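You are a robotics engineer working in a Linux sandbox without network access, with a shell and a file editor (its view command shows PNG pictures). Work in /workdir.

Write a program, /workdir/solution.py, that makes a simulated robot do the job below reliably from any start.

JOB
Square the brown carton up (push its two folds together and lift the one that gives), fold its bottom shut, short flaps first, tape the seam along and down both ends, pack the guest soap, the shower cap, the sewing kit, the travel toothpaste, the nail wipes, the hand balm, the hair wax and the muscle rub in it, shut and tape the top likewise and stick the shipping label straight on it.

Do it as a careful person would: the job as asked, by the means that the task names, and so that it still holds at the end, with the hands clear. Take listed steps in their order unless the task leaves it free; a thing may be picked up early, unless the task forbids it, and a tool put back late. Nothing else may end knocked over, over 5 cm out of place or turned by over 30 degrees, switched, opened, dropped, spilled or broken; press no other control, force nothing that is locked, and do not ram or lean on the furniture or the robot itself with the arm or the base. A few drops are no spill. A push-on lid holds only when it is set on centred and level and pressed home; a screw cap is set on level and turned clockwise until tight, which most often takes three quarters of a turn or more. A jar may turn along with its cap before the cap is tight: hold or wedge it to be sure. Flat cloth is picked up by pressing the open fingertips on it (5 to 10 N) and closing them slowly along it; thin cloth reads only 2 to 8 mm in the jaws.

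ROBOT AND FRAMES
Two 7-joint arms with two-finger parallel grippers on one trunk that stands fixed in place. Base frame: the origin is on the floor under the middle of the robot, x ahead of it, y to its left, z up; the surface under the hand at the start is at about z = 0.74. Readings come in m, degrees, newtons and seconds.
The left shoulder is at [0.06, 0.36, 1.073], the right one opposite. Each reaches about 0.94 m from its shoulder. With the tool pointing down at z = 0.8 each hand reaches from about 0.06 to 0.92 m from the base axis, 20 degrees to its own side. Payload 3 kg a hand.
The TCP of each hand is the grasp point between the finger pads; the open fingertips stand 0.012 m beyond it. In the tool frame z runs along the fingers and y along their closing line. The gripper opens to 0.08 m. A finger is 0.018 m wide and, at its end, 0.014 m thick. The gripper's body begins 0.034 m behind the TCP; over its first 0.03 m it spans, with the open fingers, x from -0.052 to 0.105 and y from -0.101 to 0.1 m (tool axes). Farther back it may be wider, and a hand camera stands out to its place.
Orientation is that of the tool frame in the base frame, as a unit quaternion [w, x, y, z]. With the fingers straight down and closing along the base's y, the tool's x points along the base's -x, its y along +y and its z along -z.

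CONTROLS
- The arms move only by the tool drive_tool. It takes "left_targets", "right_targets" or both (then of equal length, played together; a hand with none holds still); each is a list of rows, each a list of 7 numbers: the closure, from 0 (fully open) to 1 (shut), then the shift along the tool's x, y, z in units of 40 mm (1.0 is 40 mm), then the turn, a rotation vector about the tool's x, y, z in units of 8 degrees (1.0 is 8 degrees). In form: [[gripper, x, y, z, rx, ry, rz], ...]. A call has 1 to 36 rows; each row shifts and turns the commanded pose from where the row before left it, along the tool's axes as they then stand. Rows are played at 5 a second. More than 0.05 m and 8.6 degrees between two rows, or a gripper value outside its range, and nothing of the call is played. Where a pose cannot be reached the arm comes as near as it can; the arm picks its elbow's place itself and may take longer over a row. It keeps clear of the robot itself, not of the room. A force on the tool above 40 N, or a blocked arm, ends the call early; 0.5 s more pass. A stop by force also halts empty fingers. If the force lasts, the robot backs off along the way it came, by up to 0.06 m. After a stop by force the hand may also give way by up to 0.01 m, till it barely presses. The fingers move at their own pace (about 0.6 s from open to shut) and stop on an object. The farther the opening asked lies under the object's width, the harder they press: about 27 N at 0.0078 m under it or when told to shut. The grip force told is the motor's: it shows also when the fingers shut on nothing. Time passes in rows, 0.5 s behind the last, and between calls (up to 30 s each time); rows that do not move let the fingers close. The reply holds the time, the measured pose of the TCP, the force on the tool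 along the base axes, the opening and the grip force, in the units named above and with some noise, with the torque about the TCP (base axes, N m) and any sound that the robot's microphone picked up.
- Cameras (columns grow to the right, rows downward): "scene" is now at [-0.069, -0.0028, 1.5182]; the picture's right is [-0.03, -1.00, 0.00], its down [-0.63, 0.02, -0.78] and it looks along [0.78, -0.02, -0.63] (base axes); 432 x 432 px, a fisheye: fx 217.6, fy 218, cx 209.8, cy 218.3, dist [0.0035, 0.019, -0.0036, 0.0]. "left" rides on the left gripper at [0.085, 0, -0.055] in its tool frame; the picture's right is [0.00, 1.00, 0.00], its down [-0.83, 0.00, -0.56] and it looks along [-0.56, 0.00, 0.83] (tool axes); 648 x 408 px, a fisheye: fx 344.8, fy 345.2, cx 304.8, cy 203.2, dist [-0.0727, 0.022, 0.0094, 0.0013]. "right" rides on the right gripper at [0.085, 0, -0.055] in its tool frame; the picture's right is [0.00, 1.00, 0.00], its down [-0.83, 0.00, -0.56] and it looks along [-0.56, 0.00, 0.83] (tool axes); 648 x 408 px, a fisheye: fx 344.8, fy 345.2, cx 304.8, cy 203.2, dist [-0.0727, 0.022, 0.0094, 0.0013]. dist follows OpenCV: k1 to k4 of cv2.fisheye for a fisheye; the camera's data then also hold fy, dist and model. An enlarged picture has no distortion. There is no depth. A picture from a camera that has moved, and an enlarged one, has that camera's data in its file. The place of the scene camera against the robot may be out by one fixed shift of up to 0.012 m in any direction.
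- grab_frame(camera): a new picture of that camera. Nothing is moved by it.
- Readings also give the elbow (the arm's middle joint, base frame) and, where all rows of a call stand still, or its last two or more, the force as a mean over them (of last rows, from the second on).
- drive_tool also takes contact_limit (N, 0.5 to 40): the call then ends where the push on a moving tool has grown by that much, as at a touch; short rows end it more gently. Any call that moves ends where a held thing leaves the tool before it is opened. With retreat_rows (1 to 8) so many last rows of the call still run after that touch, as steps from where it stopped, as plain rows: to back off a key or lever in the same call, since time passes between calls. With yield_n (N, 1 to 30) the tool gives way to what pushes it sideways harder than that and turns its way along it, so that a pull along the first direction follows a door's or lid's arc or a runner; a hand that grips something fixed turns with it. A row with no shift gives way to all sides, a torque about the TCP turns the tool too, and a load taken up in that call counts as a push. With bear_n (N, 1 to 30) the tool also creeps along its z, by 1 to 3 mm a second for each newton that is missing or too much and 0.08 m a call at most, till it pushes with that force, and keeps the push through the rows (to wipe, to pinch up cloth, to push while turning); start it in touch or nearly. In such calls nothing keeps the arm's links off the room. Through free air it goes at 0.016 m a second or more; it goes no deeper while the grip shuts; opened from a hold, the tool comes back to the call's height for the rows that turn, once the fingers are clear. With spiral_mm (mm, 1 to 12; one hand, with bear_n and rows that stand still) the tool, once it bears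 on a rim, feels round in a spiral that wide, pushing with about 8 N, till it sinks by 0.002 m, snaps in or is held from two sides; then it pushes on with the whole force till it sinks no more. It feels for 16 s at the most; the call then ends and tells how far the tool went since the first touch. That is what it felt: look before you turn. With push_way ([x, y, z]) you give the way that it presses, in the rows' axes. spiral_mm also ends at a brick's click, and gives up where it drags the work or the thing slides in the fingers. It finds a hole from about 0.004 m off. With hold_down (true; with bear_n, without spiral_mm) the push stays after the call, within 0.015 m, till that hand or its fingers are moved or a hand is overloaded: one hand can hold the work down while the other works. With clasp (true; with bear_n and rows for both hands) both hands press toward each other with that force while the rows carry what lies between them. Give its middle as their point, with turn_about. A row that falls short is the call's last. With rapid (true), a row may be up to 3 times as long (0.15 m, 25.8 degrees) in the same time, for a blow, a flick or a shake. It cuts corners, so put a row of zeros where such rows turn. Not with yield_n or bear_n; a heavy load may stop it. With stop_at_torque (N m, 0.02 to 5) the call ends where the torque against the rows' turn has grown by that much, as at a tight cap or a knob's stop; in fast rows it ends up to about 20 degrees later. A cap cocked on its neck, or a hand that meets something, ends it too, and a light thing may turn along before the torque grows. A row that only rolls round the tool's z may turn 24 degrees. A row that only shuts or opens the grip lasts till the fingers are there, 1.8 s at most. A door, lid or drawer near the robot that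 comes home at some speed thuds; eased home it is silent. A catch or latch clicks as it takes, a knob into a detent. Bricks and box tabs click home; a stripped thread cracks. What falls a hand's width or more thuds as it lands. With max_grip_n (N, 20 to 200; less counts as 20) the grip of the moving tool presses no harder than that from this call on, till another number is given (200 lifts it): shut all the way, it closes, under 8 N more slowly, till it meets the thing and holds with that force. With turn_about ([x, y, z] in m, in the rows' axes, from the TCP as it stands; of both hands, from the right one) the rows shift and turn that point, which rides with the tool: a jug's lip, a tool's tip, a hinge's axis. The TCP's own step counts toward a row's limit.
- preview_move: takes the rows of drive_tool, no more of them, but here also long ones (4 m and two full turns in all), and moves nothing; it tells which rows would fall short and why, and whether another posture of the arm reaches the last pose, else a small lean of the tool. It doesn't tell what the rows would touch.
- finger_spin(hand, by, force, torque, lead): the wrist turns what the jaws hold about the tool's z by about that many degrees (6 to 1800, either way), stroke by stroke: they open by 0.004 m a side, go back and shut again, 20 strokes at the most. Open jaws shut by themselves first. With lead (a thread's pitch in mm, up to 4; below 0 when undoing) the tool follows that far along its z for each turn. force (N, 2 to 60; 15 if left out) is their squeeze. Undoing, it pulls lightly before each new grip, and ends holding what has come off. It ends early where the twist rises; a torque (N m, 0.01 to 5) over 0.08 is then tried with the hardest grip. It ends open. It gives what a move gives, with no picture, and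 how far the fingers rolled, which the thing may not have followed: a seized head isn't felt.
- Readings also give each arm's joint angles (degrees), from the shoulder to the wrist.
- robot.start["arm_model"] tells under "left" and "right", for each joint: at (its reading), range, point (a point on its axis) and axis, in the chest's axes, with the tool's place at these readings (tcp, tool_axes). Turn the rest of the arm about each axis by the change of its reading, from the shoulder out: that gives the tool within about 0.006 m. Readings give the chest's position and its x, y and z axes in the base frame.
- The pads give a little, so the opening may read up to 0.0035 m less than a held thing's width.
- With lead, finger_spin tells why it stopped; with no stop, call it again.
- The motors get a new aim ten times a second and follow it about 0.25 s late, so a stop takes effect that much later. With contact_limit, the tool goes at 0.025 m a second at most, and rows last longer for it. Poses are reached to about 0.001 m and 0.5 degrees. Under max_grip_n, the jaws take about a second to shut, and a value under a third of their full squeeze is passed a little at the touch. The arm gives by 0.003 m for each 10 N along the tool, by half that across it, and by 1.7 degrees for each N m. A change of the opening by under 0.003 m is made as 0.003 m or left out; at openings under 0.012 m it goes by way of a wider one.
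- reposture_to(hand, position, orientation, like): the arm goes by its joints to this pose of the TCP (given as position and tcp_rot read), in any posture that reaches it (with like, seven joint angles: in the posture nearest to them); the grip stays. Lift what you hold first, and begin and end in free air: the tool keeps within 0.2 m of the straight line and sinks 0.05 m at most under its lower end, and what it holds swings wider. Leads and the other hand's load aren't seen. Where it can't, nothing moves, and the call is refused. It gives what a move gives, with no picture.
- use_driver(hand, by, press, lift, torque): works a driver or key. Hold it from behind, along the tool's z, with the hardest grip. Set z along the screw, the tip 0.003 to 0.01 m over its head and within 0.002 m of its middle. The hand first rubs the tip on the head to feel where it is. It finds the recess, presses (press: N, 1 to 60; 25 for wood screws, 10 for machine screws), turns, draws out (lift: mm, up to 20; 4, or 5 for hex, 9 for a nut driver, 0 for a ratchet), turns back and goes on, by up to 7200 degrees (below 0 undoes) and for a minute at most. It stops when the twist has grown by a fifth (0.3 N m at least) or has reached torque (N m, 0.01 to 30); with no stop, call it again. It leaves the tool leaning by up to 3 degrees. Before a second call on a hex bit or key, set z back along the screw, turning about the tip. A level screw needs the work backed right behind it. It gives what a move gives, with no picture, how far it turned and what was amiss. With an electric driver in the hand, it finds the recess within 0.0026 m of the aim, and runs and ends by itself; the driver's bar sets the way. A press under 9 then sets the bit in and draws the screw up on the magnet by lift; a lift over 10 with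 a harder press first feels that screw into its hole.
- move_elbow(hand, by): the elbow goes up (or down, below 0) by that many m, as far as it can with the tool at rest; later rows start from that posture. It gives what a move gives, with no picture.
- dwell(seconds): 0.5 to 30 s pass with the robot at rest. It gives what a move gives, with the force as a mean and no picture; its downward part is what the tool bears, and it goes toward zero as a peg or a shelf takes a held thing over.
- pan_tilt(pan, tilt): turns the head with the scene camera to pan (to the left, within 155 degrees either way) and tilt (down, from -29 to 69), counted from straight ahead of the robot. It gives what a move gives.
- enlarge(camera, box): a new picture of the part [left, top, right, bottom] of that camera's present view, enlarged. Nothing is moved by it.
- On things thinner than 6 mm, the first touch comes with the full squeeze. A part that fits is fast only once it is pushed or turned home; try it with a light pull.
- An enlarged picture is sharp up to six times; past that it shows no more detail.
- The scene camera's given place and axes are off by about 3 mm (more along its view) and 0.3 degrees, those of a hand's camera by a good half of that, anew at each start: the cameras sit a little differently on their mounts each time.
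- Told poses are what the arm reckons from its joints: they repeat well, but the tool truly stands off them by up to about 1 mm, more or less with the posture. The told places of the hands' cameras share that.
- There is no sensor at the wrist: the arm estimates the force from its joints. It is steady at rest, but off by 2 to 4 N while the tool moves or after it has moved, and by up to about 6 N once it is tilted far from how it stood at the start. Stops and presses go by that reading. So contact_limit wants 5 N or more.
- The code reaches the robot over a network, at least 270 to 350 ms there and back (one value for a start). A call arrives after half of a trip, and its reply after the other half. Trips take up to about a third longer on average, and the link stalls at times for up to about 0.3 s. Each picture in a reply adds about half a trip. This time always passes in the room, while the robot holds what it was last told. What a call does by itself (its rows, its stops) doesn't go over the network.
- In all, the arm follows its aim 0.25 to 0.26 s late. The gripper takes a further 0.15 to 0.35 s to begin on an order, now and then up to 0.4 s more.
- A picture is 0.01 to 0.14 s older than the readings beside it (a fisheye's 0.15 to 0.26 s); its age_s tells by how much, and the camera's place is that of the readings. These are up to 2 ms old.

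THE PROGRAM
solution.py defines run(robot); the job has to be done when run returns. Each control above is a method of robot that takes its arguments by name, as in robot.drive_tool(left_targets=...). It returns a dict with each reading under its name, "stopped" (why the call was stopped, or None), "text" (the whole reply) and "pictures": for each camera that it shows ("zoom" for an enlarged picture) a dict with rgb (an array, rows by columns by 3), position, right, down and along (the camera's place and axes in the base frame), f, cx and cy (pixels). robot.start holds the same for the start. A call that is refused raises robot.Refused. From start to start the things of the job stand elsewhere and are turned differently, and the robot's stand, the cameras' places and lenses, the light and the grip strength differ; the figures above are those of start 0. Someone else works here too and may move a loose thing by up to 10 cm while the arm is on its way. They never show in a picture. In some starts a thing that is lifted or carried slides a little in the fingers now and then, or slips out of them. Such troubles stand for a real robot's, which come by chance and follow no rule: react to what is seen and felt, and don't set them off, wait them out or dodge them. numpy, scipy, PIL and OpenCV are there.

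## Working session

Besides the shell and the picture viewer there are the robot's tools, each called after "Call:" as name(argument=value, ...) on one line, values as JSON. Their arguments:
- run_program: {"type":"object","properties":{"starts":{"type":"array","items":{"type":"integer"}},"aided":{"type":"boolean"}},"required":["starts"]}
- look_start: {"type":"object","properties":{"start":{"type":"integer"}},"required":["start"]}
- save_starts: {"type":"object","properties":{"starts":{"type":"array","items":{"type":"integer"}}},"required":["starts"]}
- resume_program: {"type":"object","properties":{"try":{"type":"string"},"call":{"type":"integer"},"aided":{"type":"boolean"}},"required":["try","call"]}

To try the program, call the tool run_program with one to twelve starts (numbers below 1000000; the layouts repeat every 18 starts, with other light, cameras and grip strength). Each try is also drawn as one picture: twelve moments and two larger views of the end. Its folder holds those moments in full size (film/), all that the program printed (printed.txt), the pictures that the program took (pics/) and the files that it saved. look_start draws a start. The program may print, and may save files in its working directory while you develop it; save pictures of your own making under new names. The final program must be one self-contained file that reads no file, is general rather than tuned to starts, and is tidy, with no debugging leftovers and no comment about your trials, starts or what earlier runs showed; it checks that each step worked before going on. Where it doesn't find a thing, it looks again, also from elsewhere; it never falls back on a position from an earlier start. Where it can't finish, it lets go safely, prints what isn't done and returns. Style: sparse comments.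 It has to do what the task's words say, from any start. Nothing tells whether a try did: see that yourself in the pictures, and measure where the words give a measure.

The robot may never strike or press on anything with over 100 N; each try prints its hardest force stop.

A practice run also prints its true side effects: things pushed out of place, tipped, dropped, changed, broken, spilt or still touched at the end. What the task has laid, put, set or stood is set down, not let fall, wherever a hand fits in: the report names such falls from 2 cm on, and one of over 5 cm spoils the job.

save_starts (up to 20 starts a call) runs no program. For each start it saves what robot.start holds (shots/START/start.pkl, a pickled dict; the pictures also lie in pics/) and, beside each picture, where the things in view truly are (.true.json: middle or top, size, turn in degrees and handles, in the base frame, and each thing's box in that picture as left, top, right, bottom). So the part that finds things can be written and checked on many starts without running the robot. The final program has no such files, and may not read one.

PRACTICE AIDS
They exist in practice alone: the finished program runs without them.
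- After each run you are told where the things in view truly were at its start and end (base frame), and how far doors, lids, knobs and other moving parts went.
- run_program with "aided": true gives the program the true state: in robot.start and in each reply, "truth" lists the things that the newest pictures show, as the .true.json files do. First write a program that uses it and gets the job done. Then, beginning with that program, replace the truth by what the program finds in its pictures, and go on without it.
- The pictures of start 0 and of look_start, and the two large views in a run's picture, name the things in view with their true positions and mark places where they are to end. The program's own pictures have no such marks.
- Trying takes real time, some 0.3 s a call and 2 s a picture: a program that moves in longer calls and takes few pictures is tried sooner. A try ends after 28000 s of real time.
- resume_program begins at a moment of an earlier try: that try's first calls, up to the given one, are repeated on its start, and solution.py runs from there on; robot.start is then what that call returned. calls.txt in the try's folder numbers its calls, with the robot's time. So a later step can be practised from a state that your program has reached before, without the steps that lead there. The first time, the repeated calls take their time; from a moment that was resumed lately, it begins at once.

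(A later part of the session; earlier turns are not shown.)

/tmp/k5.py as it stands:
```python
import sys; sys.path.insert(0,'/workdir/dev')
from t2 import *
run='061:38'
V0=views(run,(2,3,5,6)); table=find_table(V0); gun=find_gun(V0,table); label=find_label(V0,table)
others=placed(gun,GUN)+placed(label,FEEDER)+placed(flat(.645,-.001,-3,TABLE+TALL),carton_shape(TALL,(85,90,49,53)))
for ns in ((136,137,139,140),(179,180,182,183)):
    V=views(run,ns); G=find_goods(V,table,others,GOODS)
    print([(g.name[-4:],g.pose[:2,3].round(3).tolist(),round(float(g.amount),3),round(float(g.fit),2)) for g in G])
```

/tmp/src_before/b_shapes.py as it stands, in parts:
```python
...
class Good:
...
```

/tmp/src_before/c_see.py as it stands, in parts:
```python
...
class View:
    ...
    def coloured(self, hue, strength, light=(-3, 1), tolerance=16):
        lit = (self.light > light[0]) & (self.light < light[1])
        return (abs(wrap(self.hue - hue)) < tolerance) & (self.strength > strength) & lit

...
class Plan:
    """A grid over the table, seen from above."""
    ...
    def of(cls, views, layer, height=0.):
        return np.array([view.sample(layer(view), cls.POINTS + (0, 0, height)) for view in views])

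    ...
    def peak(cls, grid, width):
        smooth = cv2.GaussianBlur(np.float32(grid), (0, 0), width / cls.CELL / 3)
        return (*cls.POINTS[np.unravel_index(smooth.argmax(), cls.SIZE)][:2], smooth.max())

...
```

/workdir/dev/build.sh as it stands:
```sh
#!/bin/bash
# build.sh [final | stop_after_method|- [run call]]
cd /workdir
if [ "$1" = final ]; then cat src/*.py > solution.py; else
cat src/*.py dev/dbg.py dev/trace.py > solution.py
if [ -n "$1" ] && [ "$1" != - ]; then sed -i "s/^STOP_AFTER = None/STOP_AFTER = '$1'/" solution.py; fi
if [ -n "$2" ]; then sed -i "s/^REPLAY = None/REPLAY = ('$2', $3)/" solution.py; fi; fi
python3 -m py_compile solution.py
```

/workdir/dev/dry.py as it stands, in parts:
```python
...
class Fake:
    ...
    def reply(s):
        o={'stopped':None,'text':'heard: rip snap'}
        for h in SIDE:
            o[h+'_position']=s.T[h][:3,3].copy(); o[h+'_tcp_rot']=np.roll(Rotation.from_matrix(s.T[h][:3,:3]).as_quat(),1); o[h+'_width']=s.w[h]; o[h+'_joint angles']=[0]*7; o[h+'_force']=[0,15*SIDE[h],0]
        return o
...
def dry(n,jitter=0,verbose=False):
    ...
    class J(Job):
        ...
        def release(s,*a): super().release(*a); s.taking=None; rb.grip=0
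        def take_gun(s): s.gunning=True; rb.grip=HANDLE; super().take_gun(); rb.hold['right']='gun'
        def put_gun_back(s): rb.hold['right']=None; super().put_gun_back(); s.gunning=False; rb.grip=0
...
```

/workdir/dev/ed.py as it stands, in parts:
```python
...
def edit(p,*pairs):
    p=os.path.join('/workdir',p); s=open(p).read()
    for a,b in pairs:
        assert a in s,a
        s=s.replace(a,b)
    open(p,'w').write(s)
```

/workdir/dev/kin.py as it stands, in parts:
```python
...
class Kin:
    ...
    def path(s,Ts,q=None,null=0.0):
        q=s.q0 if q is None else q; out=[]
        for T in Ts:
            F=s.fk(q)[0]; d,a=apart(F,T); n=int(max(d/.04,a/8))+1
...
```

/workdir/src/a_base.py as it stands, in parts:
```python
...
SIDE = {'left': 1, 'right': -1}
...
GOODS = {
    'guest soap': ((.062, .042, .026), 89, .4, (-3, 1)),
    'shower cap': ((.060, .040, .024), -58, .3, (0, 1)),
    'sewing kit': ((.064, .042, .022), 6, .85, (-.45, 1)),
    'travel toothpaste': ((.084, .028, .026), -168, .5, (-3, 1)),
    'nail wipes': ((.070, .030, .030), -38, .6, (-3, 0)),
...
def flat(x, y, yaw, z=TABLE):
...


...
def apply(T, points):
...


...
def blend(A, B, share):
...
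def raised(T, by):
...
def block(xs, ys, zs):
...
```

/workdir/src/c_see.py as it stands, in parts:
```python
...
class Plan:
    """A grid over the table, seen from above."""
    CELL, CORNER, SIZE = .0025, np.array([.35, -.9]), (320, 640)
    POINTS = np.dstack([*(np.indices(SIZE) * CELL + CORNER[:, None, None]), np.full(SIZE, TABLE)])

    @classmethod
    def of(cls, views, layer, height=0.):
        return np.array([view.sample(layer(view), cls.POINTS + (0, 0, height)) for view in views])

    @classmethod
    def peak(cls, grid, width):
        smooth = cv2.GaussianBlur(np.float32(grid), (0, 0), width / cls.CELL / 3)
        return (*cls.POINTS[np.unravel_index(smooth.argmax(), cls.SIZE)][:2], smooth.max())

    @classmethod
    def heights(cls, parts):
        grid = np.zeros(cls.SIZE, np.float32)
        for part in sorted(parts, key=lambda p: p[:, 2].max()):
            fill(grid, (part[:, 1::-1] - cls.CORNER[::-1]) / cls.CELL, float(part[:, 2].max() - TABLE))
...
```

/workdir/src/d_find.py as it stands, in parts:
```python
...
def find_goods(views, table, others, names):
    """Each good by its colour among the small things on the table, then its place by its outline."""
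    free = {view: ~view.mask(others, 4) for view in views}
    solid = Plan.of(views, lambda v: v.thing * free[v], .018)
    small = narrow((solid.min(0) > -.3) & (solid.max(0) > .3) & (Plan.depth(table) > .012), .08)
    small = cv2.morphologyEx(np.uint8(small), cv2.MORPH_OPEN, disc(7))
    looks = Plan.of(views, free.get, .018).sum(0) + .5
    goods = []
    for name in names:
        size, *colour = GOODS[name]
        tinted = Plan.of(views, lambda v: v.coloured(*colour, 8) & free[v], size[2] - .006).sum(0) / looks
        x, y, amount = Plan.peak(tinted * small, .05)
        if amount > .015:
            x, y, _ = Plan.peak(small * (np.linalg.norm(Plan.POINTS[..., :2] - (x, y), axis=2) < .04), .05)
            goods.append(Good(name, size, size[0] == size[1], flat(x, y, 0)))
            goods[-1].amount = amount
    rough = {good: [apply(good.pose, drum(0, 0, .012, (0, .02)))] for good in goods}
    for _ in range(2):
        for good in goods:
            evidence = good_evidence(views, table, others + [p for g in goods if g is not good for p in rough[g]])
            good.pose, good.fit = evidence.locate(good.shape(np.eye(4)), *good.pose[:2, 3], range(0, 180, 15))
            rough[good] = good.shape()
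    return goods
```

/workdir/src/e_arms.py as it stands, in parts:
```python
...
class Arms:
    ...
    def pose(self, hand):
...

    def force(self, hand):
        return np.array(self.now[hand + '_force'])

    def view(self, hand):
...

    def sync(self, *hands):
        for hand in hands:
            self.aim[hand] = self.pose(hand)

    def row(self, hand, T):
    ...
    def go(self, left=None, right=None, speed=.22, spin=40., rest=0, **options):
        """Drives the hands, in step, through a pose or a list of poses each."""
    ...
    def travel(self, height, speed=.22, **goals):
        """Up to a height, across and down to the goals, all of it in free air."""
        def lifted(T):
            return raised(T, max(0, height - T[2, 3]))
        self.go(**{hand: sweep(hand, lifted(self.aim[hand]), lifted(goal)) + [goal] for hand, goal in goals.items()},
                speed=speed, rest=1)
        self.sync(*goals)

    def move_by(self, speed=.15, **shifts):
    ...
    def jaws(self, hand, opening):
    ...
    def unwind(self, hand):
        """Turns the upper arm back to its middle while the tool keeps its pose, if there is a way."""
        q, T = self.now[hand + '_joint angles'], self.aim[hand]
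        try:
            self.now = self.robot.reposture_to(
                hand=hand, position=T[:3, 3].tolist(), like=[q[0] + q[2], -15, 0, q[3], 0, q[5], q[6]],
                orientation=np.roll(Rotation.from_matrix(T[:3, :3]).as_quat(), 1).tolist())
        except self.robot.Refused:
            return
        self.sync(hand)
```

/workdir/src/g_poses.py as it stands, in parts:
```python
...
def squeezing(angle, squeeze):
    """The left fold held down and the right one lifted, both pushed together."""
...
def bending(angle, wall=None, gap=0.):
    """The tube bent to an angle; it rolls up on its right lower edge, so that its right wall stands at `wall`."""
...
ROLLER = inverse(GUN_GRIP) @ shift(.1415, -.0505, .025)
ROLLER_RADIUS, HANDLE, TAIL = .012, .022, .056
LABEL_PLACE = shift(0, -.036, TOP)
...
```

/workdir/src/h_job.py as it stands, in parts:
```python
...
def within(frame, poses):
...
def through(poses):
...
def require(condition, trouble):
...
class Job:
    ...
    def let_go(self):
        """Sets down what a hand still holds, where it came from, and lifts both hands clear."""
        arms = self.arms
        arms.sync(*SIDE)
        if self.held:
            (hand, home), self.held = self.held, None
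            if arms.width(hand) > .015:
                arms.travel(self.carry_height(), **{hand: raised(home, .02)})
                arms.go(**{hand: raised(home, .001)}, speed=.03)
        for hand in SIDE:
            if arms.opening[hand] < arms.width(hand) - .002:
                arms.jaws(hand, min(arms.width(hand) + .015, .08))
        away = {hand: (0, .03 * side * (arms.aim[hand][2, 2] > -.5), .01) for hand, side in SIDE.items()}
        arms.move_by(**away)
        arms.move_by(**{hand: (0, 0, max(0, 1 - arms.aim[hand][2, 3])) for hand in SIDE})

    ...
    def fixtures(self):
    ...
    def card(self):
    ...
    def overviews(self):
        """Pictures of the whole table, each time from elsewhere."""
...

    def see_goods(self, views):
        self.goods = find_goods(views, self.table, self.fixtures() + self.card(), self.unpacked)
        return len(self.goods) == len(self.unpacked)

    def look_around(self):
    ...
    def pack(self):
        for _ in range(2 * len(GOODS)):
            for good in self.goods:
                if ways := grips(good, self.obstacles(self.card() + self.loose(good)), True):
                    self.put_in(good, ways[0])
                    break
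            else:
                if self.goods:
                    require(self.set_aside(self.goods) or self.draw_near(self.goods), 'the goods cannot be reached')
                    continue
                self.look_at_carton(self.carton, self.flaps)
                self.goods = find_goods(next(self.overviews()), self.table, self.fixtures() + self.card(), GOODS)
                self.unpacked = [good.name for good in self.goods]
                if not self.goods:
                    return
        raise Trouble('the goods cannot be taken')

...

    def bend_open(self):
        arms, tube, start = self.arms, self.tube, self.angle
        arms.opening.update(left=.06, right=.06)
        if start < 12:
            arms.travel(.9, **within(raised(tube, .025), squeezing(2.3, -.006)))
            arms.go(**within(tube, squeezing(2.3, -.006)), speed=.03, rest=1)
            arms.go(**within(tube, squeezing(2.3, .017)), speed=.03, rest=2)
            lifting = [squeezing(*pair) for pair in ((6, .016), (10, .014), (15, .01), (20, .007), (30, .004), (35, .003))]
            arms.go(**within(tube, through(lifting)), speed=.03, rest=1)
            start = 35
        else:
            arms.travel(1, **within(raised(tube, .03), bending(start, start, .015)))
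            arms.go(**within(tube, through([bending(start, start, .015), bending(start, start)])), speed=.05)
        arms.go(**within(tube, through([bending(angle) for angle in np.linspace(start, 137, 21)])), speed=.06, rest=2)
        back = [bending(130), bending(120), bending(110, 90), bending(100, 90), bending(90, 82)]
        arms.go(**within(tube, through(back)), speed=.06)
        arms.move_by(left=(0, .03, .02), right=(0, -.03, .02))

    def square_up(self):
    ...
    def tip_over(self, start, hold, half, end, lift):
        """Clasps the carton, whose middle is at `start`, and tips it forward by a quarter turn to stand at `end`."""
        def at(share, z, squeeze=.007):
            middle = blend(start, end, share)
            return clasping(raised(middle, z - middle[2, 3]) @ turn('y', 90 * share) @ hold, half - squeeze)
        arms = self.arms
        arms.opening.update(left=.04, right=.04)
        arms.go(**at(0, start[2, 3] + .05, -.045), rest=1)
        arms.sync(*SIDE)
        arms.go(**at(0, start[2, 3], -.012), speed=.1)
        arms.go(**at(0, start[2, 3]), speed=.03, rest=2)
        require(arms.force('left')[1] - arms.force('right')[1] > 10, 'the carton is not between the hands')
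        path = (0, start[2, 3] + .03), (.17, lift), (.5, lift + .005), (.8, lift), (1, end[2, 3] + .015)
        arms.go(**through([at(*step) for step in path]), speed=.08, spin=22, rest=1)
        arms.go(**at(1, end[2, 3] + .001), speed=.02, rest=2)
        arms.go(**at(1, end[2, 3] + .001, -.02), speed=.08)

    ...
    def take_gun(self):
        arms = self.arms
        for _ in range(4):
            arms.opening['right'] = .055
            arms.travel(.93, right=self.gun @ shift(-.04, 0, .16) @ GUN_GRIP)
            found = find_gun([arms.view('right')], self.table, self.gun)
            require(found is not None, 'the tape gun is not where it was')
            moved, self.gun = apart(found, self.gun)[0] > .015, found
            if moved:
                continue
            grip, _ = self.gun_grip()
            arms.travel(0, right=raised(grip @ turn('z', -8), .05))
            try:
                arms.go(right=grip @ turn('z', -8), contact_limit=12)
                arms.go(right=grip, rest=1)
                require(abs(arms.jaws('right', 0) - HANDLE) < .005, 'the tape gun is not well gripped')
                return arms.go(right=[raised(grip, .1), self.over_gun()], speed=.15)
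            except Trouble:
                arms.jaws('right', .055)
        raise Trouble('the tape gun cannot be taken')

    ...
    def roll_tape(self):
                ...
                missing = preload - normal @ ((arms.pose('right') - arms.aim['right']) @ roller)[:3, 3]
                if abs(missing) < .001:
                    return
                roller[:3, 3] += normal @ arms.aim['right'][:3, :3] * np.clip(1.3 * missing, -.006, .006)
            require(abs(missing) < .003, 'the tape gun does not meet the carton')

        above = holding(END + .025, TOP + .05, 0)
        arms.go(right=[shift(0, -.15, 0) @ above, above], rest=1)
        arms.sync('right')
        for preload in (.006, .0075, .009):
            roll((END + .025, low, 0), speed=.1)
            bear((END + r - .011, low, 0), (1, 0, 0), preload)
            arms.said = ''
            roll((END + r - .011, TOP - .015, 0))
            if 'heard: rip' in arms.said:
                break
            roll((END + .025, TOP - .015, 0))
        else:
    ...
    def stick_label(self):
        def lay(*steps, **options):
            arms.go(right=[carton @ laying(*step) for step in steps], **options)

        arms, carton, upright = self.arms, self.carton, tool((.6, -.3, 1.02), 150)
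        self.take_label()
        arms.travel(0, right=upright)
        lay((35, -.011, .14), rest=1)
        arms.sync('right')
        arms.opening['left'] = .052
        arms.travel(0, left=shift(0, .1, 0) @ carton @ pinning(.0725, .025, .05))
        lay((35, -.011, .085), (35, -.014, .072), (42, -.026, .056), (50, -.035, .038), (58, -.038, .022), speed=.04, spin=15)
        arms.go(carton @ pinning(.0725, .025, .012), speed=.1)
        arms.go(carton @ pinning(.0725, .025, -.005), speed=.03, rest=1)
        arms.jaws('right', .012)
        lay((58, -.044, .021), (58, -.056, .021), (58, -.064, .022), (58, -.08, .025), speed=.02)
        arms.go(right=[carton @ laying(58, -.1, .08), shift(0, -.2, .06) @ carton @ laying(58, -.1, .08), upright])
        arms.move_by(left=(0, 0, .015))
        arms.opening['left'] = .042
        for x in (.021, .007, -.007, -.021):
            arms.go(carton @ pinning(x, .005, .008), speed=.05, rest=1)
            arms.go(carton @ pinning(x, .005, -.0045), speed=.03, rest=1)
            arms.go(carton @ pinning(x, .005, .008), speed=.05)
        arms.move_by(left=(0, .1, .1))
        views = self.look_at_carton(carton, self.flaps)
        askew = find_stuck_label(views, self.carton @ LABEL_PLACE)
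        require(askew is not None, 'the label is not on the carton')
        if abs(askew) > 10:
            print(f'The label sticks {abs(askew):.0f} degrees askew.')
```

View /tmp/a.png

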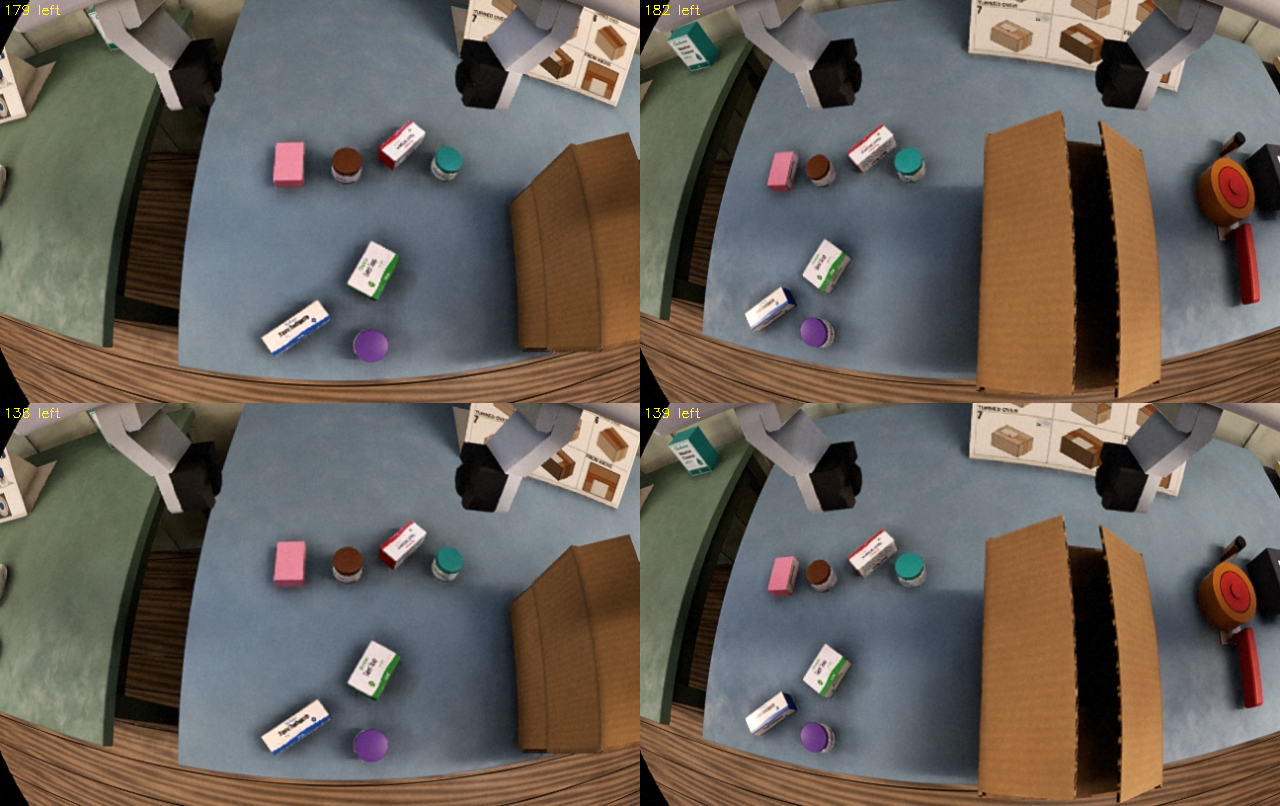

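```bash
cd /workdir; python3 - <<'P'
import sys; sys.path.insert(0,'/workdir/dev')
from ed import edit
edit('src/e_arms.py',
('''    def sync(self, *hands):
        for hand in hands:
            self.aim[hand] = self.pose(hand)
''','''    def sync(self, *hands, share=1.):
        """Takes the measured poses for the commanded ones, or in part, to follow their slow drift."""
        for hand in hands:
            self.aim[hand] = blend(self.aim[hand], self.pose(hand), share)
'''),
("        self.sync(*goals)\n","        self.sync(*goals, share=.3)\n"),
('''        except self.robot.Refused:
            return
        self.sync(hand)
''','''        except self.robot.Refused:
            return
        if self.now['stopped']:
            self.sync(hand)
'''))
edit('src/d_find.py',
('''    goods = []
    for name in names:
        size, *colour = GOODS[name]
        tinted = Plan.of(views, lambda v: v.coloured(*colour, 8) & free[v], size[2] - .006).sum(0) / looks
        x, y, amount = Plan.peak(tinted * small, .05)
        if amount > .015:
            x, y, _ = Plan.peak(small * (np.linalg.norm(Plan.POINTS[..., :2] - (x, y), axis=2) < .04), .05)
            goods.append(Good(name, size, size[0] == size[1], flat(x, y, 0)))
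            goods[-1].amount = amount
''','''    tinted = {name: Plan.of(views, lambda v: v.coloured(*colour, 8) & free[v], size[2] - .006).sum(0) / looks
              for name, (size, *colour) in GOODS.items() if name in names}
    found = {}
    for name in sorted(tinted, key=lambda name: -Plan.peak(tinted[name] * small, .05)[2]):
        x, y, amount = Plan.peak(tinted[name] * small, .05)
        if amount > .015:
            size = GOODS[name][0]
            x, y, _ = Plan.peak(small * Plan.around(x, y, .04), .05)
            found[name] = Good(name, size, size[0] == size[1], flat(x, y, 0))
            found[name].amount = amount
            small *= ~Plan.around(x, y, size[0] / 2 + .006)
    goods = [found[name] for name in GOODS if name in found]
'''))
edit('src/c_see.py',
('''    @classmethod
    def heights(''','''    @classmethod
    def around(cls, x, y, radius):
        return np.linalg.norm(cls.POINTS[..., :2] - (x, y), axis=2) < radius

    @classmethod
    def heights('''))
edit('src/h_job.py',
('''        self.goods = find_goods(views, self.table, self.fixtures() + self.card(), self.unpacked)
        return len(self.goods) == len(self.unpacked)
''','''        self.goods = self.goods_in(views, self.unpacked)
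        return len(self.goods) == len(self.unpacked)
'''),
('''    def see_goods(''','''    def goods_in(self, views, names):
        handle = apply(self.gun, block((-.17, 0), (-.045, .01), (0, .055)))
        return find_goods(views, self.table, self.fixtures() + self.card() + [handle], names)

    def see_goods('''),
("self.goods = find_goods(next(self.overviews()), self.table, self.fixtures() + self.card(), GOODS)","self.goods = self.goods_in(next(self.overviews()), GOODS)"),
("require(abs(arms.jaws('right', 0) - HANDLE) < .005,","require(.018 < arms.jaws('right', 0) < .034,"),
("        arms.sync('right')\n        for preload","        arms.sync('right', share=.5)\n        for preload"),
("        arms.sync('right')\n        arms.opening['left'] = .052","        arms.opening['left'] = .052"),
("        arms.sync(*SIDE)\n        arms.go(**at(0, start","        arms.go(**at(0, start"),
("arms.go(**at(0, start[2, 3] + .05, -.045), rest=1)","arms.go(**at(0, start[2, 3] + .05, -.045))"),
('''    def bend_open(self):
        arms, tube, start = self.arms, self.tube, self.angle
        arms.opening.update(left=.06, right=.06)
        if start < 12:
            arms.travel(.9, **within(raised(tube, .025), squeezing(2.3, -.006)))
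            arms.go(**within(tube, squeezing(2.3, -.006)), speed=.03, rest=1)
            arms.go(**within(tube, squeezing(2.3, .017)), speed=.03, rest=2)
            lifting = [squeezing(*pair) for pair in ((6, .016), (10, .014), (15, .01), (20, .007), (30, .004), (35, .003))]
            arms.go(**within(tube, through(lifting)), speed=.03, rest=1)
            start = 35
        else:
            arms.travel(1, **within(raised(tube, .03), bending(start, start, .015)))
            arms.go(**within(tube, through([bending(start, start, .015), bending(start, start)])), speed=.05)
        arms.go(**within(tube, through([bending(angle) for angle in np.linspace(start, 137, 21)])), speed=.06, rest=2)
        back = [bending(130), bending(120), bending(110, 90), bending(100, 90), bending(90, 82)]
        arms.go(**within(tube, through(back)), speed=.06)
        arms.move_by(left=(0, .03, .02), right=(0, -.03, .02))
''','''    def pop_open(self):
        """Pushes the folds together and lifts the right one; lays the carton down again if it stays flat."""
        def squeeze(*steps):
            arms.go(**within(self.tube, through([squeezing(*step) for step in steps])), speed=.03, rest=1)
            return arms.squeeze()
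        arms = self.arms
        arms.travel(.9, **within(raised(self.tube, .025), squeezing(2.3, -.006)))
        squeeze((2.3, -.006))
        more = np.clip((34 - squeeze((2.3, .016))) / 2000, 0, .006)
        if squeeze((2.3, .016 + more), (6, .015 + more), (10, .013 + more), (15, .01), (20, .007), (30, .004), (35, .003)) < 11:
            return True
        squeeze((20, .004), (4, .006))

    def bend_open(self):
        arms, tube, start = self.arms, self.tube, self.angle
        arms.opening.update(left=.06, right=.06)
        try:
            if start < 12:
                if not self.pop_open():
                    return
                start = 35
            else:
                arms.travel(1, **within(raised(tube, .03), bending(start, start, .015)))
                arms.go(**within(tube, through([bending(start, start, .015), bending(start, start)])), speed=.05)
            arms.go(**within(tube, through([bending(angle) for angle in np.linspace(start, 137, 21)])), speed=.06, rest=2)
            back = [bending(130), bending(120), bending(110, 90), bending(100, 90), bending(90, 82)]
            arms.go(**within(tube, through(back)), speed=.06)
        finally:
            arms.move_by(left=(0, .03, .015), right=(0, -.03, .015))
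'''),
("require(arms.force('left')[1] - arms.force('right')[1] > 10,","require(arms.squeeze() > 5,"))
edit('src/e_arms.py',
('''    def force(self, hand):
        return np.array(self.now[hand + '_force'])
''','''    def squeeze(self):
        """The force with which the hands press what lies between them."""
        return (self.now['left_force'][1] - self.now['right_force'][1]) / 2
'''))
edit('src/g_poses.py',("ROLLER_RADIUS, HANDLE, TAIL = .012, .022, .056","ROLLER_RADIUS, TAIL = .012, .056"))
edit('dev/dry.py',("rb.grip=HANDLE","rb.grip=.027"),("o[h+'_force']=[0,15*SIDE[h],0]","o[h+'_force']=[0,8*SIDE[h],0]"))
P
grep -n "force(" src/*.py; python3 /tmp/k5.py; python3 dev/dry.py 0 1 | cut -c1-200; for r in 061:37 061:38 061:52 050:37 050:38 050:50; do dev/log.sh $r pF | grep -A5 "== bend_open" | head -6 | tail -3 | cut -c1-150; done
```

```text
[('soap', [0.664, 0.289], 0.123, 0.96), (' cap', [0.815, 0.401], 0.588, 0.98), (' kit', [0.636, -0.565], 0.575, 0.97), ('aste', [0.591, 0.383], 0.045, 0.91), ('ipes', [0.847, 0.242], 0.041, 0.9), ('balm', [0.57, 0.295], 0.412, 0.89), (' wax', [0.81, 0.321], 0.432, 0.87), (' rub', [0.815, 0.176], 0.442, 0.59)]
[('soap', [0.664, 0.289], 0.128, 0.96), (' cap', [0.815, 0.401], 0.589, 0.98), (' kit', [0.637, -0.565], 0.577, 0.97), ('aste', [0.591, 0.384], 0.049, 0.9), ('ipes', [0.678, -0.353], 0.049, 0.41), ('balm', [0.57, 0.295], 0.409, 0.88), (' wax', [0.81, 0.321], 0.435, 0.87), (' rub', [0.815, 0.176], 0.44, 0.58)]
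0 ok t=799 calls=324 cpu=7 Sl:balm0 Sl:toot0 Sl:kit0 Sl:soap0 Sr:rub40 Sl:wipe20 PULLl cap Sl:cap25 Pl:soap0 Pl:cap0 Pl:kit0 Pl:toot0 Pl:wipe0 Pl:balm0 Pl:wax0 Pr:rub0 {}
1 ok t=801 calls=326 cpu=7 Sl:wax0 Sl:rub0 Sl:balm0 Sl:wipe0 Sl:soap0 Sl:toot30 Sr:kit45 Sl:cap40 Pl:soap0 Pl:cap0 Pr:kit0 Pl:toot0 Pl:wipe0 Pl:balm0 Pl:wax0 Pl:rub0 {'make_room right card': (3, 0.827
#116 l=6 r=6 |l p[0.6496 0.1557 0.754] F[-1.5 28.2 4.8] |r p[0.6477 -0.2317 0.7555] F[-0.3 -31.6 1.9]
#117 l=19 r=19 |l p[0.647 0.1575 0.7541] F[-0.3 3.8 -0.4] |r p[0.6468 -0.2072 0.8347] F[0.4 -8.1 -1.7]
#118 l=20 r=20 |l p[0.6463 0.0954 0.9048] F[-0.7 1.9 1.8] |r p[0.647 -0.0922 0.8938] F[1.9 -3.9 1.0]
#55 l=6 r=6 |l p[0.6483 0.1572 0.7543] F[-2.0 28.5 1.9] |r p[0.647 -0.2304 0.7562] F[-0.5 -30.5 4.4]
#56 l=19 r=19 |l p[0.6467 0.1596 0.7557] F[0.1 5.5 -1.5] |r p[0.646 -0.2061 0.8347] F[-0.8 -6.2 2.4]
#57 l=20 r=20 |l p[0.6464 0.0967 0.9062] F[-2.3 0.9 -1.7] |r p[0.6464 -0.0909 0.8941] F[-0.9 -1.5 0.5]
#75 l=6 r=6 |l p[0.6449 0.1639 0.7543] F[-1.1 -0.6 1.4] |r p[0.6476 -0.2381 0.7557] F[0.8 1.0 0.1]
#76 l=6 r=6 |l p[0.6476 0.1567 0.7539] F[-1.2 28.5 0.5] |r p[0.6477 -0.2305 0.7546] F[0.4 -29.1 2.6]
#77 l=19 r=19 |l p[0.6451 0.1592 0.7553] F[1.8 3.9 -0.5] |r p[0.647 -0.2058 0.8346] F[0.8 -4.3 -0.4]
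  #161 !! left hand out of reach, approached as far as the arm can: row 4 (row 4: joint 1, 7 at its end (1 is at the shoulder); short by 0.011 m and 1
  #161 >> TROUBLE in bend_open a pose is out of reach
  #161 >> == let_go t=330.2
#55 l=6 r=6 |l p[0.6481 0.1563 0.7535] F[-0.7 29.6 2.8] |r p[0.6469 -0.2318 0.755] F[-0.1 -31.9 4.4]
#56 l=19 r=19 |l p[0.6459 0.1584 0.7546] F[-1.3 4.8 -1.5] |r p[0.6464 -0.2066 0.8346] F[-0.5 -6.5 2.0]
#57 l=20 r=20 |l p[0.6461 0.0954 0.9056] F[-1.2 -0.3 -0.1] |r p[0.6455 -0.0921 0.8937] F[-0.7 -1.0 0.3]
#86 l=6 r=6 |l p[0.6462 0.1575 0.7547] F[-2.2 31.2 1.5] |r p[0.6476 -0.2303 0.7549] F[0.9 -29.7 6.3]
#87 l=19 r=19 |l p[0.6444 0.1604 0.7559] F[0.2 7.6 -1.7] |r p[0.6471 -0.2056 0.8341] F[-0.4 -6.6 2.0]
#88 l=20 r=20 |l p[0.6449 0.0971 0.9066] F[-1.2 6.6 0.4] |r p[0.6456 -0.0904 0.8928] F[0.4 -5.8 1.1]
```

```bash
cd /workdir; dev/build.sh
```

```text
(no output)
```

Call:
run_program(starts=[36,37,38,52], aided=true)

```text
start 36: the program ran to its end; ended at 988 s after 430 calls; force stops 3, the hardest at 54 N; side effects: guest soap was let fall 4 cm into its place; shower cap was let fall 4 cm into its place; sewing kit was let fall 3 cm into its place; hair wax was let fall 4 cm into its place; picture: runs/062_start36/film.png
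truly, at the start (base frame, m): brown carton middle [0.705, -0.065, 0.742], turned -90.0 degrees; guest soap middle [0.743, 0.089, 0.753], turned -78.0 degrees; brown carton inside top [0.66, -0.065, 0.818], turned -90.0 degrees; shower cap middle [0.892, 0.056, 0.752], turned -82.0 degrees; sewing kit middle [0.665, 0.206, 0.751], turned -174.0 degrees; travel toothpaste middle [0.646, 0.279, 0.753], turned -151.0 degrees; nail wipes middle [0.892, 0.207, 0.755], turned -92.0 degrees; hand balm middle [0.542, 0.24, 0.758], turned 175.0 degrees; hair wax middle [0.739, 0.333, 0.758], turned 73.0 degrees; muscle rub middle [0.878, -0.027, 0.758], turned 172.0 degrees; shipping label middle [0.795, -0.555, 0.815], turned -90.0 degrees; brown carton back bottom flap middle [0.616, -0.215, 0.751], turned to 0.0 degrees (shut 90.0, open 0.0); brown carton back wall middle [0.705, -0.215, 0.751], turned to 178.0 degrees (shut 90.0, open 0.0); brown carton front bottom flap middle [0.616, -0.065, 0.742], turned to 0.0 degrees (shut 90.0, open 0.0); red tape gun middle [0.719, -0.421, 0.769], turned 2.0 degrees; brown carton left bottom flap middle [0.62, -0.03, 0.748], turned to 0.0 degrees (shut 90.0, open 0.0)
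truly, at the end (base frame, m): brown carton middle [0.646, 0.065, 0.792], turned -2.0 degrees; shipping label middle [0.795, -0.555, 0.815], turned -90.0 degrees; brown carton back top flap middle [0.648, -0.067, 0.875], turned to 33.8 degrees (shut 90.0, open 0.0); brown carton front top flap middle [0.645, 0.044, 0.874], turned to 34.8 degrees (shut 90.0, open 0.0); brown carton right top flap middle [0.72, -0.015, 0.84], turned to 88.3 degrees (shut 90.0, open 0.0); brown carton left top flap middle [0.573, -0.008, 0.84], turned to 88.3 degrees (shut 90.0, open 0.0); brown carton right wall middle [0.758, -0.015, 0.792], turned to 87.5 degrees (shut 90.0, open 0.0); brown carton left wall middle [0.535, -0.008, 0.792], turned to 87.5 degrees (shut 90.0, open 0.0); brown carton back wall middle [0.647, -0.088, 0.792], turned to 92.5 degrees (shut 90.0, open 0.0); red tape gun middle [0.968, -0.004, 0.815], turned -175.0 degrees
truly, parts that move: brown carton back bottom flap turns from 90 (shut) to 0 (open) degrees: 0 at the start, 0 to 90.3 on the way, 89.7 at the end; brown carton back wall turns from 90 (shut) to 0 (open) degrees: 178 at the start, 45 to 178 on the way, 92.5 at the end; brown carton front bottom flap turns from 90 (shut) to 0 (open) degrees: 0 at the start, -0.5 to 90.3 on the way, 89.8 at the end; brown carton left bottom flap turns from 90 (shut) to 0 (open) degrees: 0 at the start, 0 to 163.8 on the way, 89.7 at the end; brown carton back top flap turns from 90 (shut) to 0 (open) degrees: 0 at the start, -140 to 90.3 on the way, 33.8 at the end; brown carton left wall turns from 90 (shut) to 0 (open) degrees: 2 at the start, 2 to 135 on the way, 87.5 at the end; brown carton left top flap turns from 90 (shut) to 0 (open) degrees: 0 at the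 start, 0 to 107.7 on the way, 88.3 at the end; brown carton right bottom flap turns from 90 (shut) to 0 (open) degrees: -0 at the start, -0 to 163.6 on the way, 89.7 at the end
Stopped because stopped in row 13 (left hand): the force on the tool passed its limit at 54 N (the readings are from after the stop); the commanded pose is now the measured one. Not done: shutting and taping the top, sticking the label on

start 37: the program ran to its end; ended at 798 s after 381 calls; force stops 0; side effects: guest soap was let fall 3 cm into its place; shower cap was let fall 4 cm into its place; sewing kit was let fall 4 cm into its place; hair wax was let fall 3 cm into its place; muscle rub was let fall 3 cm into its place; picture: runs/062_start37/film.png
truly, at the start (base frame, m): brown carton middle [0.693, -0.145, 0.742], turned -102.0 degrees; guest soap middle [0.783, 0.245, 0.753], turned 73.0 degrees; brown carton inside top [0.649, -0.136, 0.818], turned -102.0 degrees; shower cap middle [0.918, 0.187, 0.752], turned 21.0 degrees; sewing kit middle [0.901, -0.077, 0.751], turned 90.0 degrees; travel toothpaste middle [0.854, 0.038, 0.753], turned -40.0 degrees; nail wipes middle [0.757, 0.091, 0.755], turned 106.0 degrees; hand balm middle [0.657, 0.27, 0.758], turned 173.0 degrees; hair wax middle [0.552, 0.036, 0.758], turned -171.0 degrees; muscle rub middle [0.639, 0.138, 0.758], turned 149.0 degrees; shipping label middle [0.772, -0.654, 0.815], turned -67.0 degrees; brown carton back bottom flap middle [0.576, -0.274, 0.751], turned to 0.0 degrees (shut 90.0, open 0.0); brown carton right bottom flap middle [0.572, -0.309, 0.744], turned to -0.0 degrees (shut 90.0, open 0.0); brown carton back wall middle [0.663, -0.292, 0.751], turned to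 178.0 degrees (shut 90.0, open 0.0); brown carton front bottom flap middle [0.606, -0.127, 0.742], turned to 0.0 degrees (shut 90.0, open 0.0); brown carton back top flap middle [0.75, -0.31, 0.751], turned to 0.0 degrees (shut 90.0, open 0.0)
truly, at the end (base frame, m): brown carton middle [0.642, 0.079, 0.792], turned -1.0 degrees; guest soap middle [0.643, -0.02, 0.757], turned 180.0 degrees; brown carton inside top [0.64, 0.002, 0.748], turned -1.0 degrees; shower cap middle [0.716, -0.02, 0.759], turned 0.0 degrees; sewing kit middle [0.571, -0.019, 0.758], turned 179.0 degrees; travel toothpaste middle [0.69, -0.024, 0.784], turned 0.0 degrees; nail wipes middle [0.595, -0.023, 0.785], turned 0.0 degrees; hand balm middle [0.697, 0.026, 0.765], turned -142.0 degrees; hair wax middle [0.65, 0.026, 0.762], turned -82.0 degrees; muscle rub middle [0.59, 0.026, 0.765], turned 43.0 degrees; shipping label middle [0.772, -0.654, 0.815], turned -67.0 degrees; brown carton front top flap middle [0.642, 0.115, 0.854], turned to -73.3 degrees (shut 90.0, open 0.0); brown carton back top flap middle [0.644, -0.111, 0.855], turned to -72.3 degrees (shut 90.0, open 0.0); brown carton left top flap middle [0.532, 0.004, 0.877], turned to 0.4 degrees (shut 90.0, open 0.0); brown carton back wall middle [0.645, -0.075, 0.793], turned to 92.5 degrees (shut 90.0, open 0.0); brown carton left wall middle [0.531, 0.004, 0.793], turned to 87.5 degrees (shut 90.0, open 0.0)
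truly, parts that move: brown carton back bottom flap turns from 90 (shut) to 0 (open) degrees: 0 at the start, 0 to 90.3 on the way, 89.9 at the end; brown carton right bottom flap turns from 90 (shut) to 0 (open) degrees: -0 at the start, -0 to 163.4 on the way, 89.8 at the end; brown carton back wall turns from 90 (shut) to 0 (open) degrees: 178 at the start, 45 to 178 on the way, 92.5 at the end; brown carton front bottom flap turns from 90 (shut) to 0 (open) degrees: 0 at the start, -0.4 to 90.3 on the way, 90.1 at the end; brown carton back top flap turns from 90 (shut) to 0 (open) degrees: 0 at the start, -137.2 to 1 on the way, -72.3 at the end; brown carton left wall turns from 90 (shut) to 0 (open) degrees: 2 at the start, 2 to 135 on the way, 87.5 at the end; brown carton left bottom flap turns from 90 (shut) to 0 (open) degrees: 0 at the start, 0 to 164 on the way, 89.8 at the end; brown carton left top flap turns from 90 (shut) to 0 (open) degrees: 0 at the start, 0 to 0.4 on the way, 0.4 at the end
Stopped because the goods cannot be reached. Not done: packing the goods, folding the short top flaps, shutting and taping the top, sticking the label on

start 38: the program ran to its end; ended at 778 s after 391 calls; force stops 0; side effects: guest soap was let fall 4 cm into its place; sewing kit was let fall 4 cm into its place; hand balm was let fall 3 cm into its place; hair wax was let fall 4 cm into its place; picture: runs/062_start38/film.png
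truly, at the start (base frame, m): guest soap middle [0.647, 0.246, 0.753], turned -34.0 degrees; brown carton inside top [0.641, -0.004, 0.818], turned -102.0 degrees; shower cap middle [0.902, 0.102, 0.752], turned -12.0 degrees; sewing kit middle [0.846, -0.164, 0.751], turned -95.0 degrees; travel toothpaste middle [0.589, 0.382, 0.753], turned -54.0 degrees; nail wipes middle [0.843, 0.24, 0.755], turned 135.0 degrees; hand balm middle [0.568, 0.293, 0.758], turned -8.0 degrees; hair wax middle [0.806, 0.32, 0.758], turned -136.0 degrees; muscle rub middle [0.78, 0.158, 0.758], turned -116.0 degrees; shipping label middle [0.77, -0.518, 0.815], turned -89.0 degrees; brown carton back bottom flap middle [0.567, -0.142, 0.751], turned to 0.0 degrees (shut 90.0, open 0.0); brown carton back wall middle [0.654, -0.16, 0.751], turned to 178.0 degrees (shut 90.0, open 0.0); brown carton right bottom flap middle [0.563, -0.177, 0.744], turned to -0.0 degrees (shut 90.0, open 0.0); brown carton back top flap middle [0.741, -0.179, 0.751], turned to 0.0 degrees (shut 90.0, open 0.0); brown carton front bottom flap middle [0.598, 0.005, 0.742], turned to 0.0 degrees (shut 90.0, open 0.0); brown carton left bottom flap middle [0.609, 0.038, 0.748], turned to 0.0 degrees (shut 90.0, open 0.0)
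truly, at the end (base frame, m): brown carton middle [0.641, 0.076, 0.793], turned -1.0 degrees; guest soap middle [0.646, -0.023, 0.756], turned 0.0 degrees; brown carton inside top [0.641, 0.0, 0.748], turned -1.0 degrees; shower cap middle [0.715, -0.023, 0.759], turned 0.0 degrees; sewing kit middle [0.579, -0.024, 0.758], turned 0.0 degrees; travel toothpaste middle [0.694, -0.026, 0.784], turned 0.0 degrees; nail wipes middle [0.603, -0.027, 0.784], turned 0.0 degrees; hand balm middle [0.696, 0.023, 0.765], turned 48.0 degrees; hair wax middle [0.65, 0.024, 0.762], turned -85.0 degrees; shipping label middle [0.77, -0.518, 0.815], turned -89.0 degrees; brown carton front top flap middle [0.642, 0.113, 0.855], turned to -73.0 degrees (shut 90.0, open 0.0); brown carton back top flap middle [0.646, -0.114, 0.854], turned to -73.1 degrees (shut 90.0, open 0.0); brown carton left top flap middle [0.532, 0.0, 0.877], turned to 0.3 degrees (shut 90.0, open 0.0); brown carton back wall middle [0.646, -0.077, 0.792], turned to 92.5 degrees (shut 90.0, open 0.0); brown carton left wall middle [0.532, 0.0, 0.793], turned to 87.5 degrees (shut 90.0, open 0.0); brown carton right top flap middle [0.756, -0.002, 0.877], turned to 0.0 degrees (shut 90.0, open 0.0)
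truly, parts that move: brown carton back bottom flap turns from 90 (shut) to 0 (open) degrees: 0 at the start, 0 to 90.3 on the way, 89.9 at the end; brown carton back wall turns from 90 (shut) to 0 (open) degrees: 178 at the start, 45 to 178 on the way, 92.5 at the end; brown carton right bottom flap turns from 90 (shut) to 0 (open) degrees: -0 at the start, -0 to 165.2 on the way, 89.9 at the end; brown carton back top flap turns from 90 (shut) to 0 (open) degrees: 0 at the start, -138.4 to 1.2 on the way, -73.1 at the end; brown carton front bottom flap turns from 90 (shut) to 0 (open) degrees: 0 at the start, -0.6 to 90.3 on the way, 90.1 at the end; brown carton left bottom flap turns from 90 (shut) to 0 (open) degrees: 0 at the start, 0 to 163.5 on the way, 89.8 at the end; brown carton front top flap turns from 90 (shut) to 0 (open) degrees: 0 at the start, -137.9 to 0.1 on the way, -73 at the end; brown carton left wall turns from 90 (shut) to 0 (open) degrees: 2 at the start, 2 to 135 on the way, 87.5 at the end
Stopped because the goods cannot be reached. Not done: packing the goods, folding the short top flaps, shutting and taping the top, sticking the label on

start 52: the program ran to its end; ended at 739 s after 349 calls; force stops 0; side effects: guest soap was let fall 4 cm into its place; shower cap was let fall 4 cm into its place; sewing kit was let fall 4 cm into its place; picture: runs/062_start52/film.png
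truly, at the start (base frame, m): guest soap middle [0.645, 0.223, 0.753], turned 150.0 degrees; brown carton inside top [0.699, 0.029, 0.818], turned -102.0 degrees; shower cap middle [0.775, 0.304, 0.752], turned -80.0 degrees; sewing kit middle [0.918, 0.145, 0.751], turned 151.0 degrees; travel toothpaste middle [0.931, 0.242, 0.753], turned -27.0 degrees; nail wipes middle [0.762, 0.397, 0.755], turned -150.0 degrees; hand balm middle [0.746, 0.201, 0.758], turned 65.0 degrees; hair wax middle [0.557, 0.266, 0.758], turned 78.0 degrees; muscle rub middle [0.641, 0.392, 0.758], turned -45.0 degrees; shipping label middle [0.698, -0.535, 0.815], turned -98.0 degrees; brown carton back bottom flap middle [0.624, -0.108, 0.751], turned to 0.0 degrees (shut 90.0, open 0.0); brown carton back wall middle [0.711, -0.127, 0.751], turned to 178.0 degrees (shut 90.0, open 0.0); brown carton front bottom flap middle [0.656, 0.038, 0.742], turned to 0.0 degrees (shut 90.0, open 0.0); brown carton left bottom flap middle [0.667, 0.072, 0.748], turned to 0.0 degrees (shut 90.0, open 0.0); brown carton back top flap middle [0.797, -0.146, 0.751], turned to 0.0 degrees (shut 90.0, open 0.0); brown carton left wall middle [0.75, 0.054, 0.748], turned to 2.0 degrees (shut 90.0, open 0.0)
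truly, at the end (base frame, m): brown carton middle [0.643, 0.075, 0.793], turned -2.0 degrees; guest soap middle [0.644, -0.026, 0.756], turned 179.0 degrees; brown carton inside top [0.64, -0.002, 0.748], turned -2.0 degrees; shower cap middle [0.713, -0.028, 0.759], turned -1.0 degrees; sewing kit middle [0.574, -0.024, 0.758], turned -1.0 degrees; travel toothpaste middle [0.69, -0.03, 0.784], turned -2.0 degrees; nail wipes middle [0.596, -0.028, 0.784], turned -2.0 degrees; hand balm middle [0.697, 0.02, 0.766], turned 138.0 degrees; hair wax middle [0.65, 0.02, 0.762], turned 136.0 degrees; muscle rub middle [0.593, 0.023, 0.766], turned 174.0 degrees; shipping label middle [0.698, -0.535, 0.815], turned -98.0 degrees; brown carton back top flap middle [0.642, -0.115, 0.855], turned to -72.3 degrees (shut 90.0, open 0.0); brown carton front top flap middle [0.644, 0.111, 0.854], turned to -74.5 degrees (shut 90.0, open 0.0); brown carton left top flap middle [0.532, 0.002, 0.878], turned to 0.4 degrees (shut 90.0, open 0.0); brown carton back wall middle [0.643, -0.079, 0.792], turned to 92.5 degrees (shut 90.0, open 0.0); brown carton left wall middle [0.531, 0.002, 0.793], turned to 87.5 degrees (shut 90.0, open 0.0)
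truly, parts that move: brown carton back bottom flap turns from 90 (shut) to 0 (open) degrees: 0 at the start, 0 to 90.3 on the way, 89.8 at the end; brown carton back wall turns from 90 (shut) to 0 (open) degrees: 178 at the start, 45.1 to 178 on the way, 92.5 at the end; brown carton front bottom flap turns from 90 (shut) to 0 (open) degrees: 0 at the start, -0.8 to 90.3 on the way, 90.1 at the end; brown carton left bottom flap turns from 90 (shut) to 0 (open) degrees: 0 at the start, 0 to 165.6 on the way, 89.8 at the end; brown carton back top flap turns from 90 (shut) to 0 (open) degrees: 0 at the start, -137.5 to 1.2 on the way, -72.3 at the end; brown carton left wall turns from 90 (shut) to 0 (open) degrees: 2 at the start, 2 to 134.9 on the way, 87.5 at the end; brown carton left top flap turns from 90 (shut) to 0 (open) degrees: 0 at the start, 0 to 0.5 on the way, 0.4 at the end; brown carton front top flap turns from 90 (shut) to 0 (open) degrees: 0 at the start, -140.5 to 0.1 on the way, -74.5 at the end
Stopped because the goods cannot be reached. Not done: packing the goods, folding the short top flaps, shutting and taping the top, sticking the label on
```

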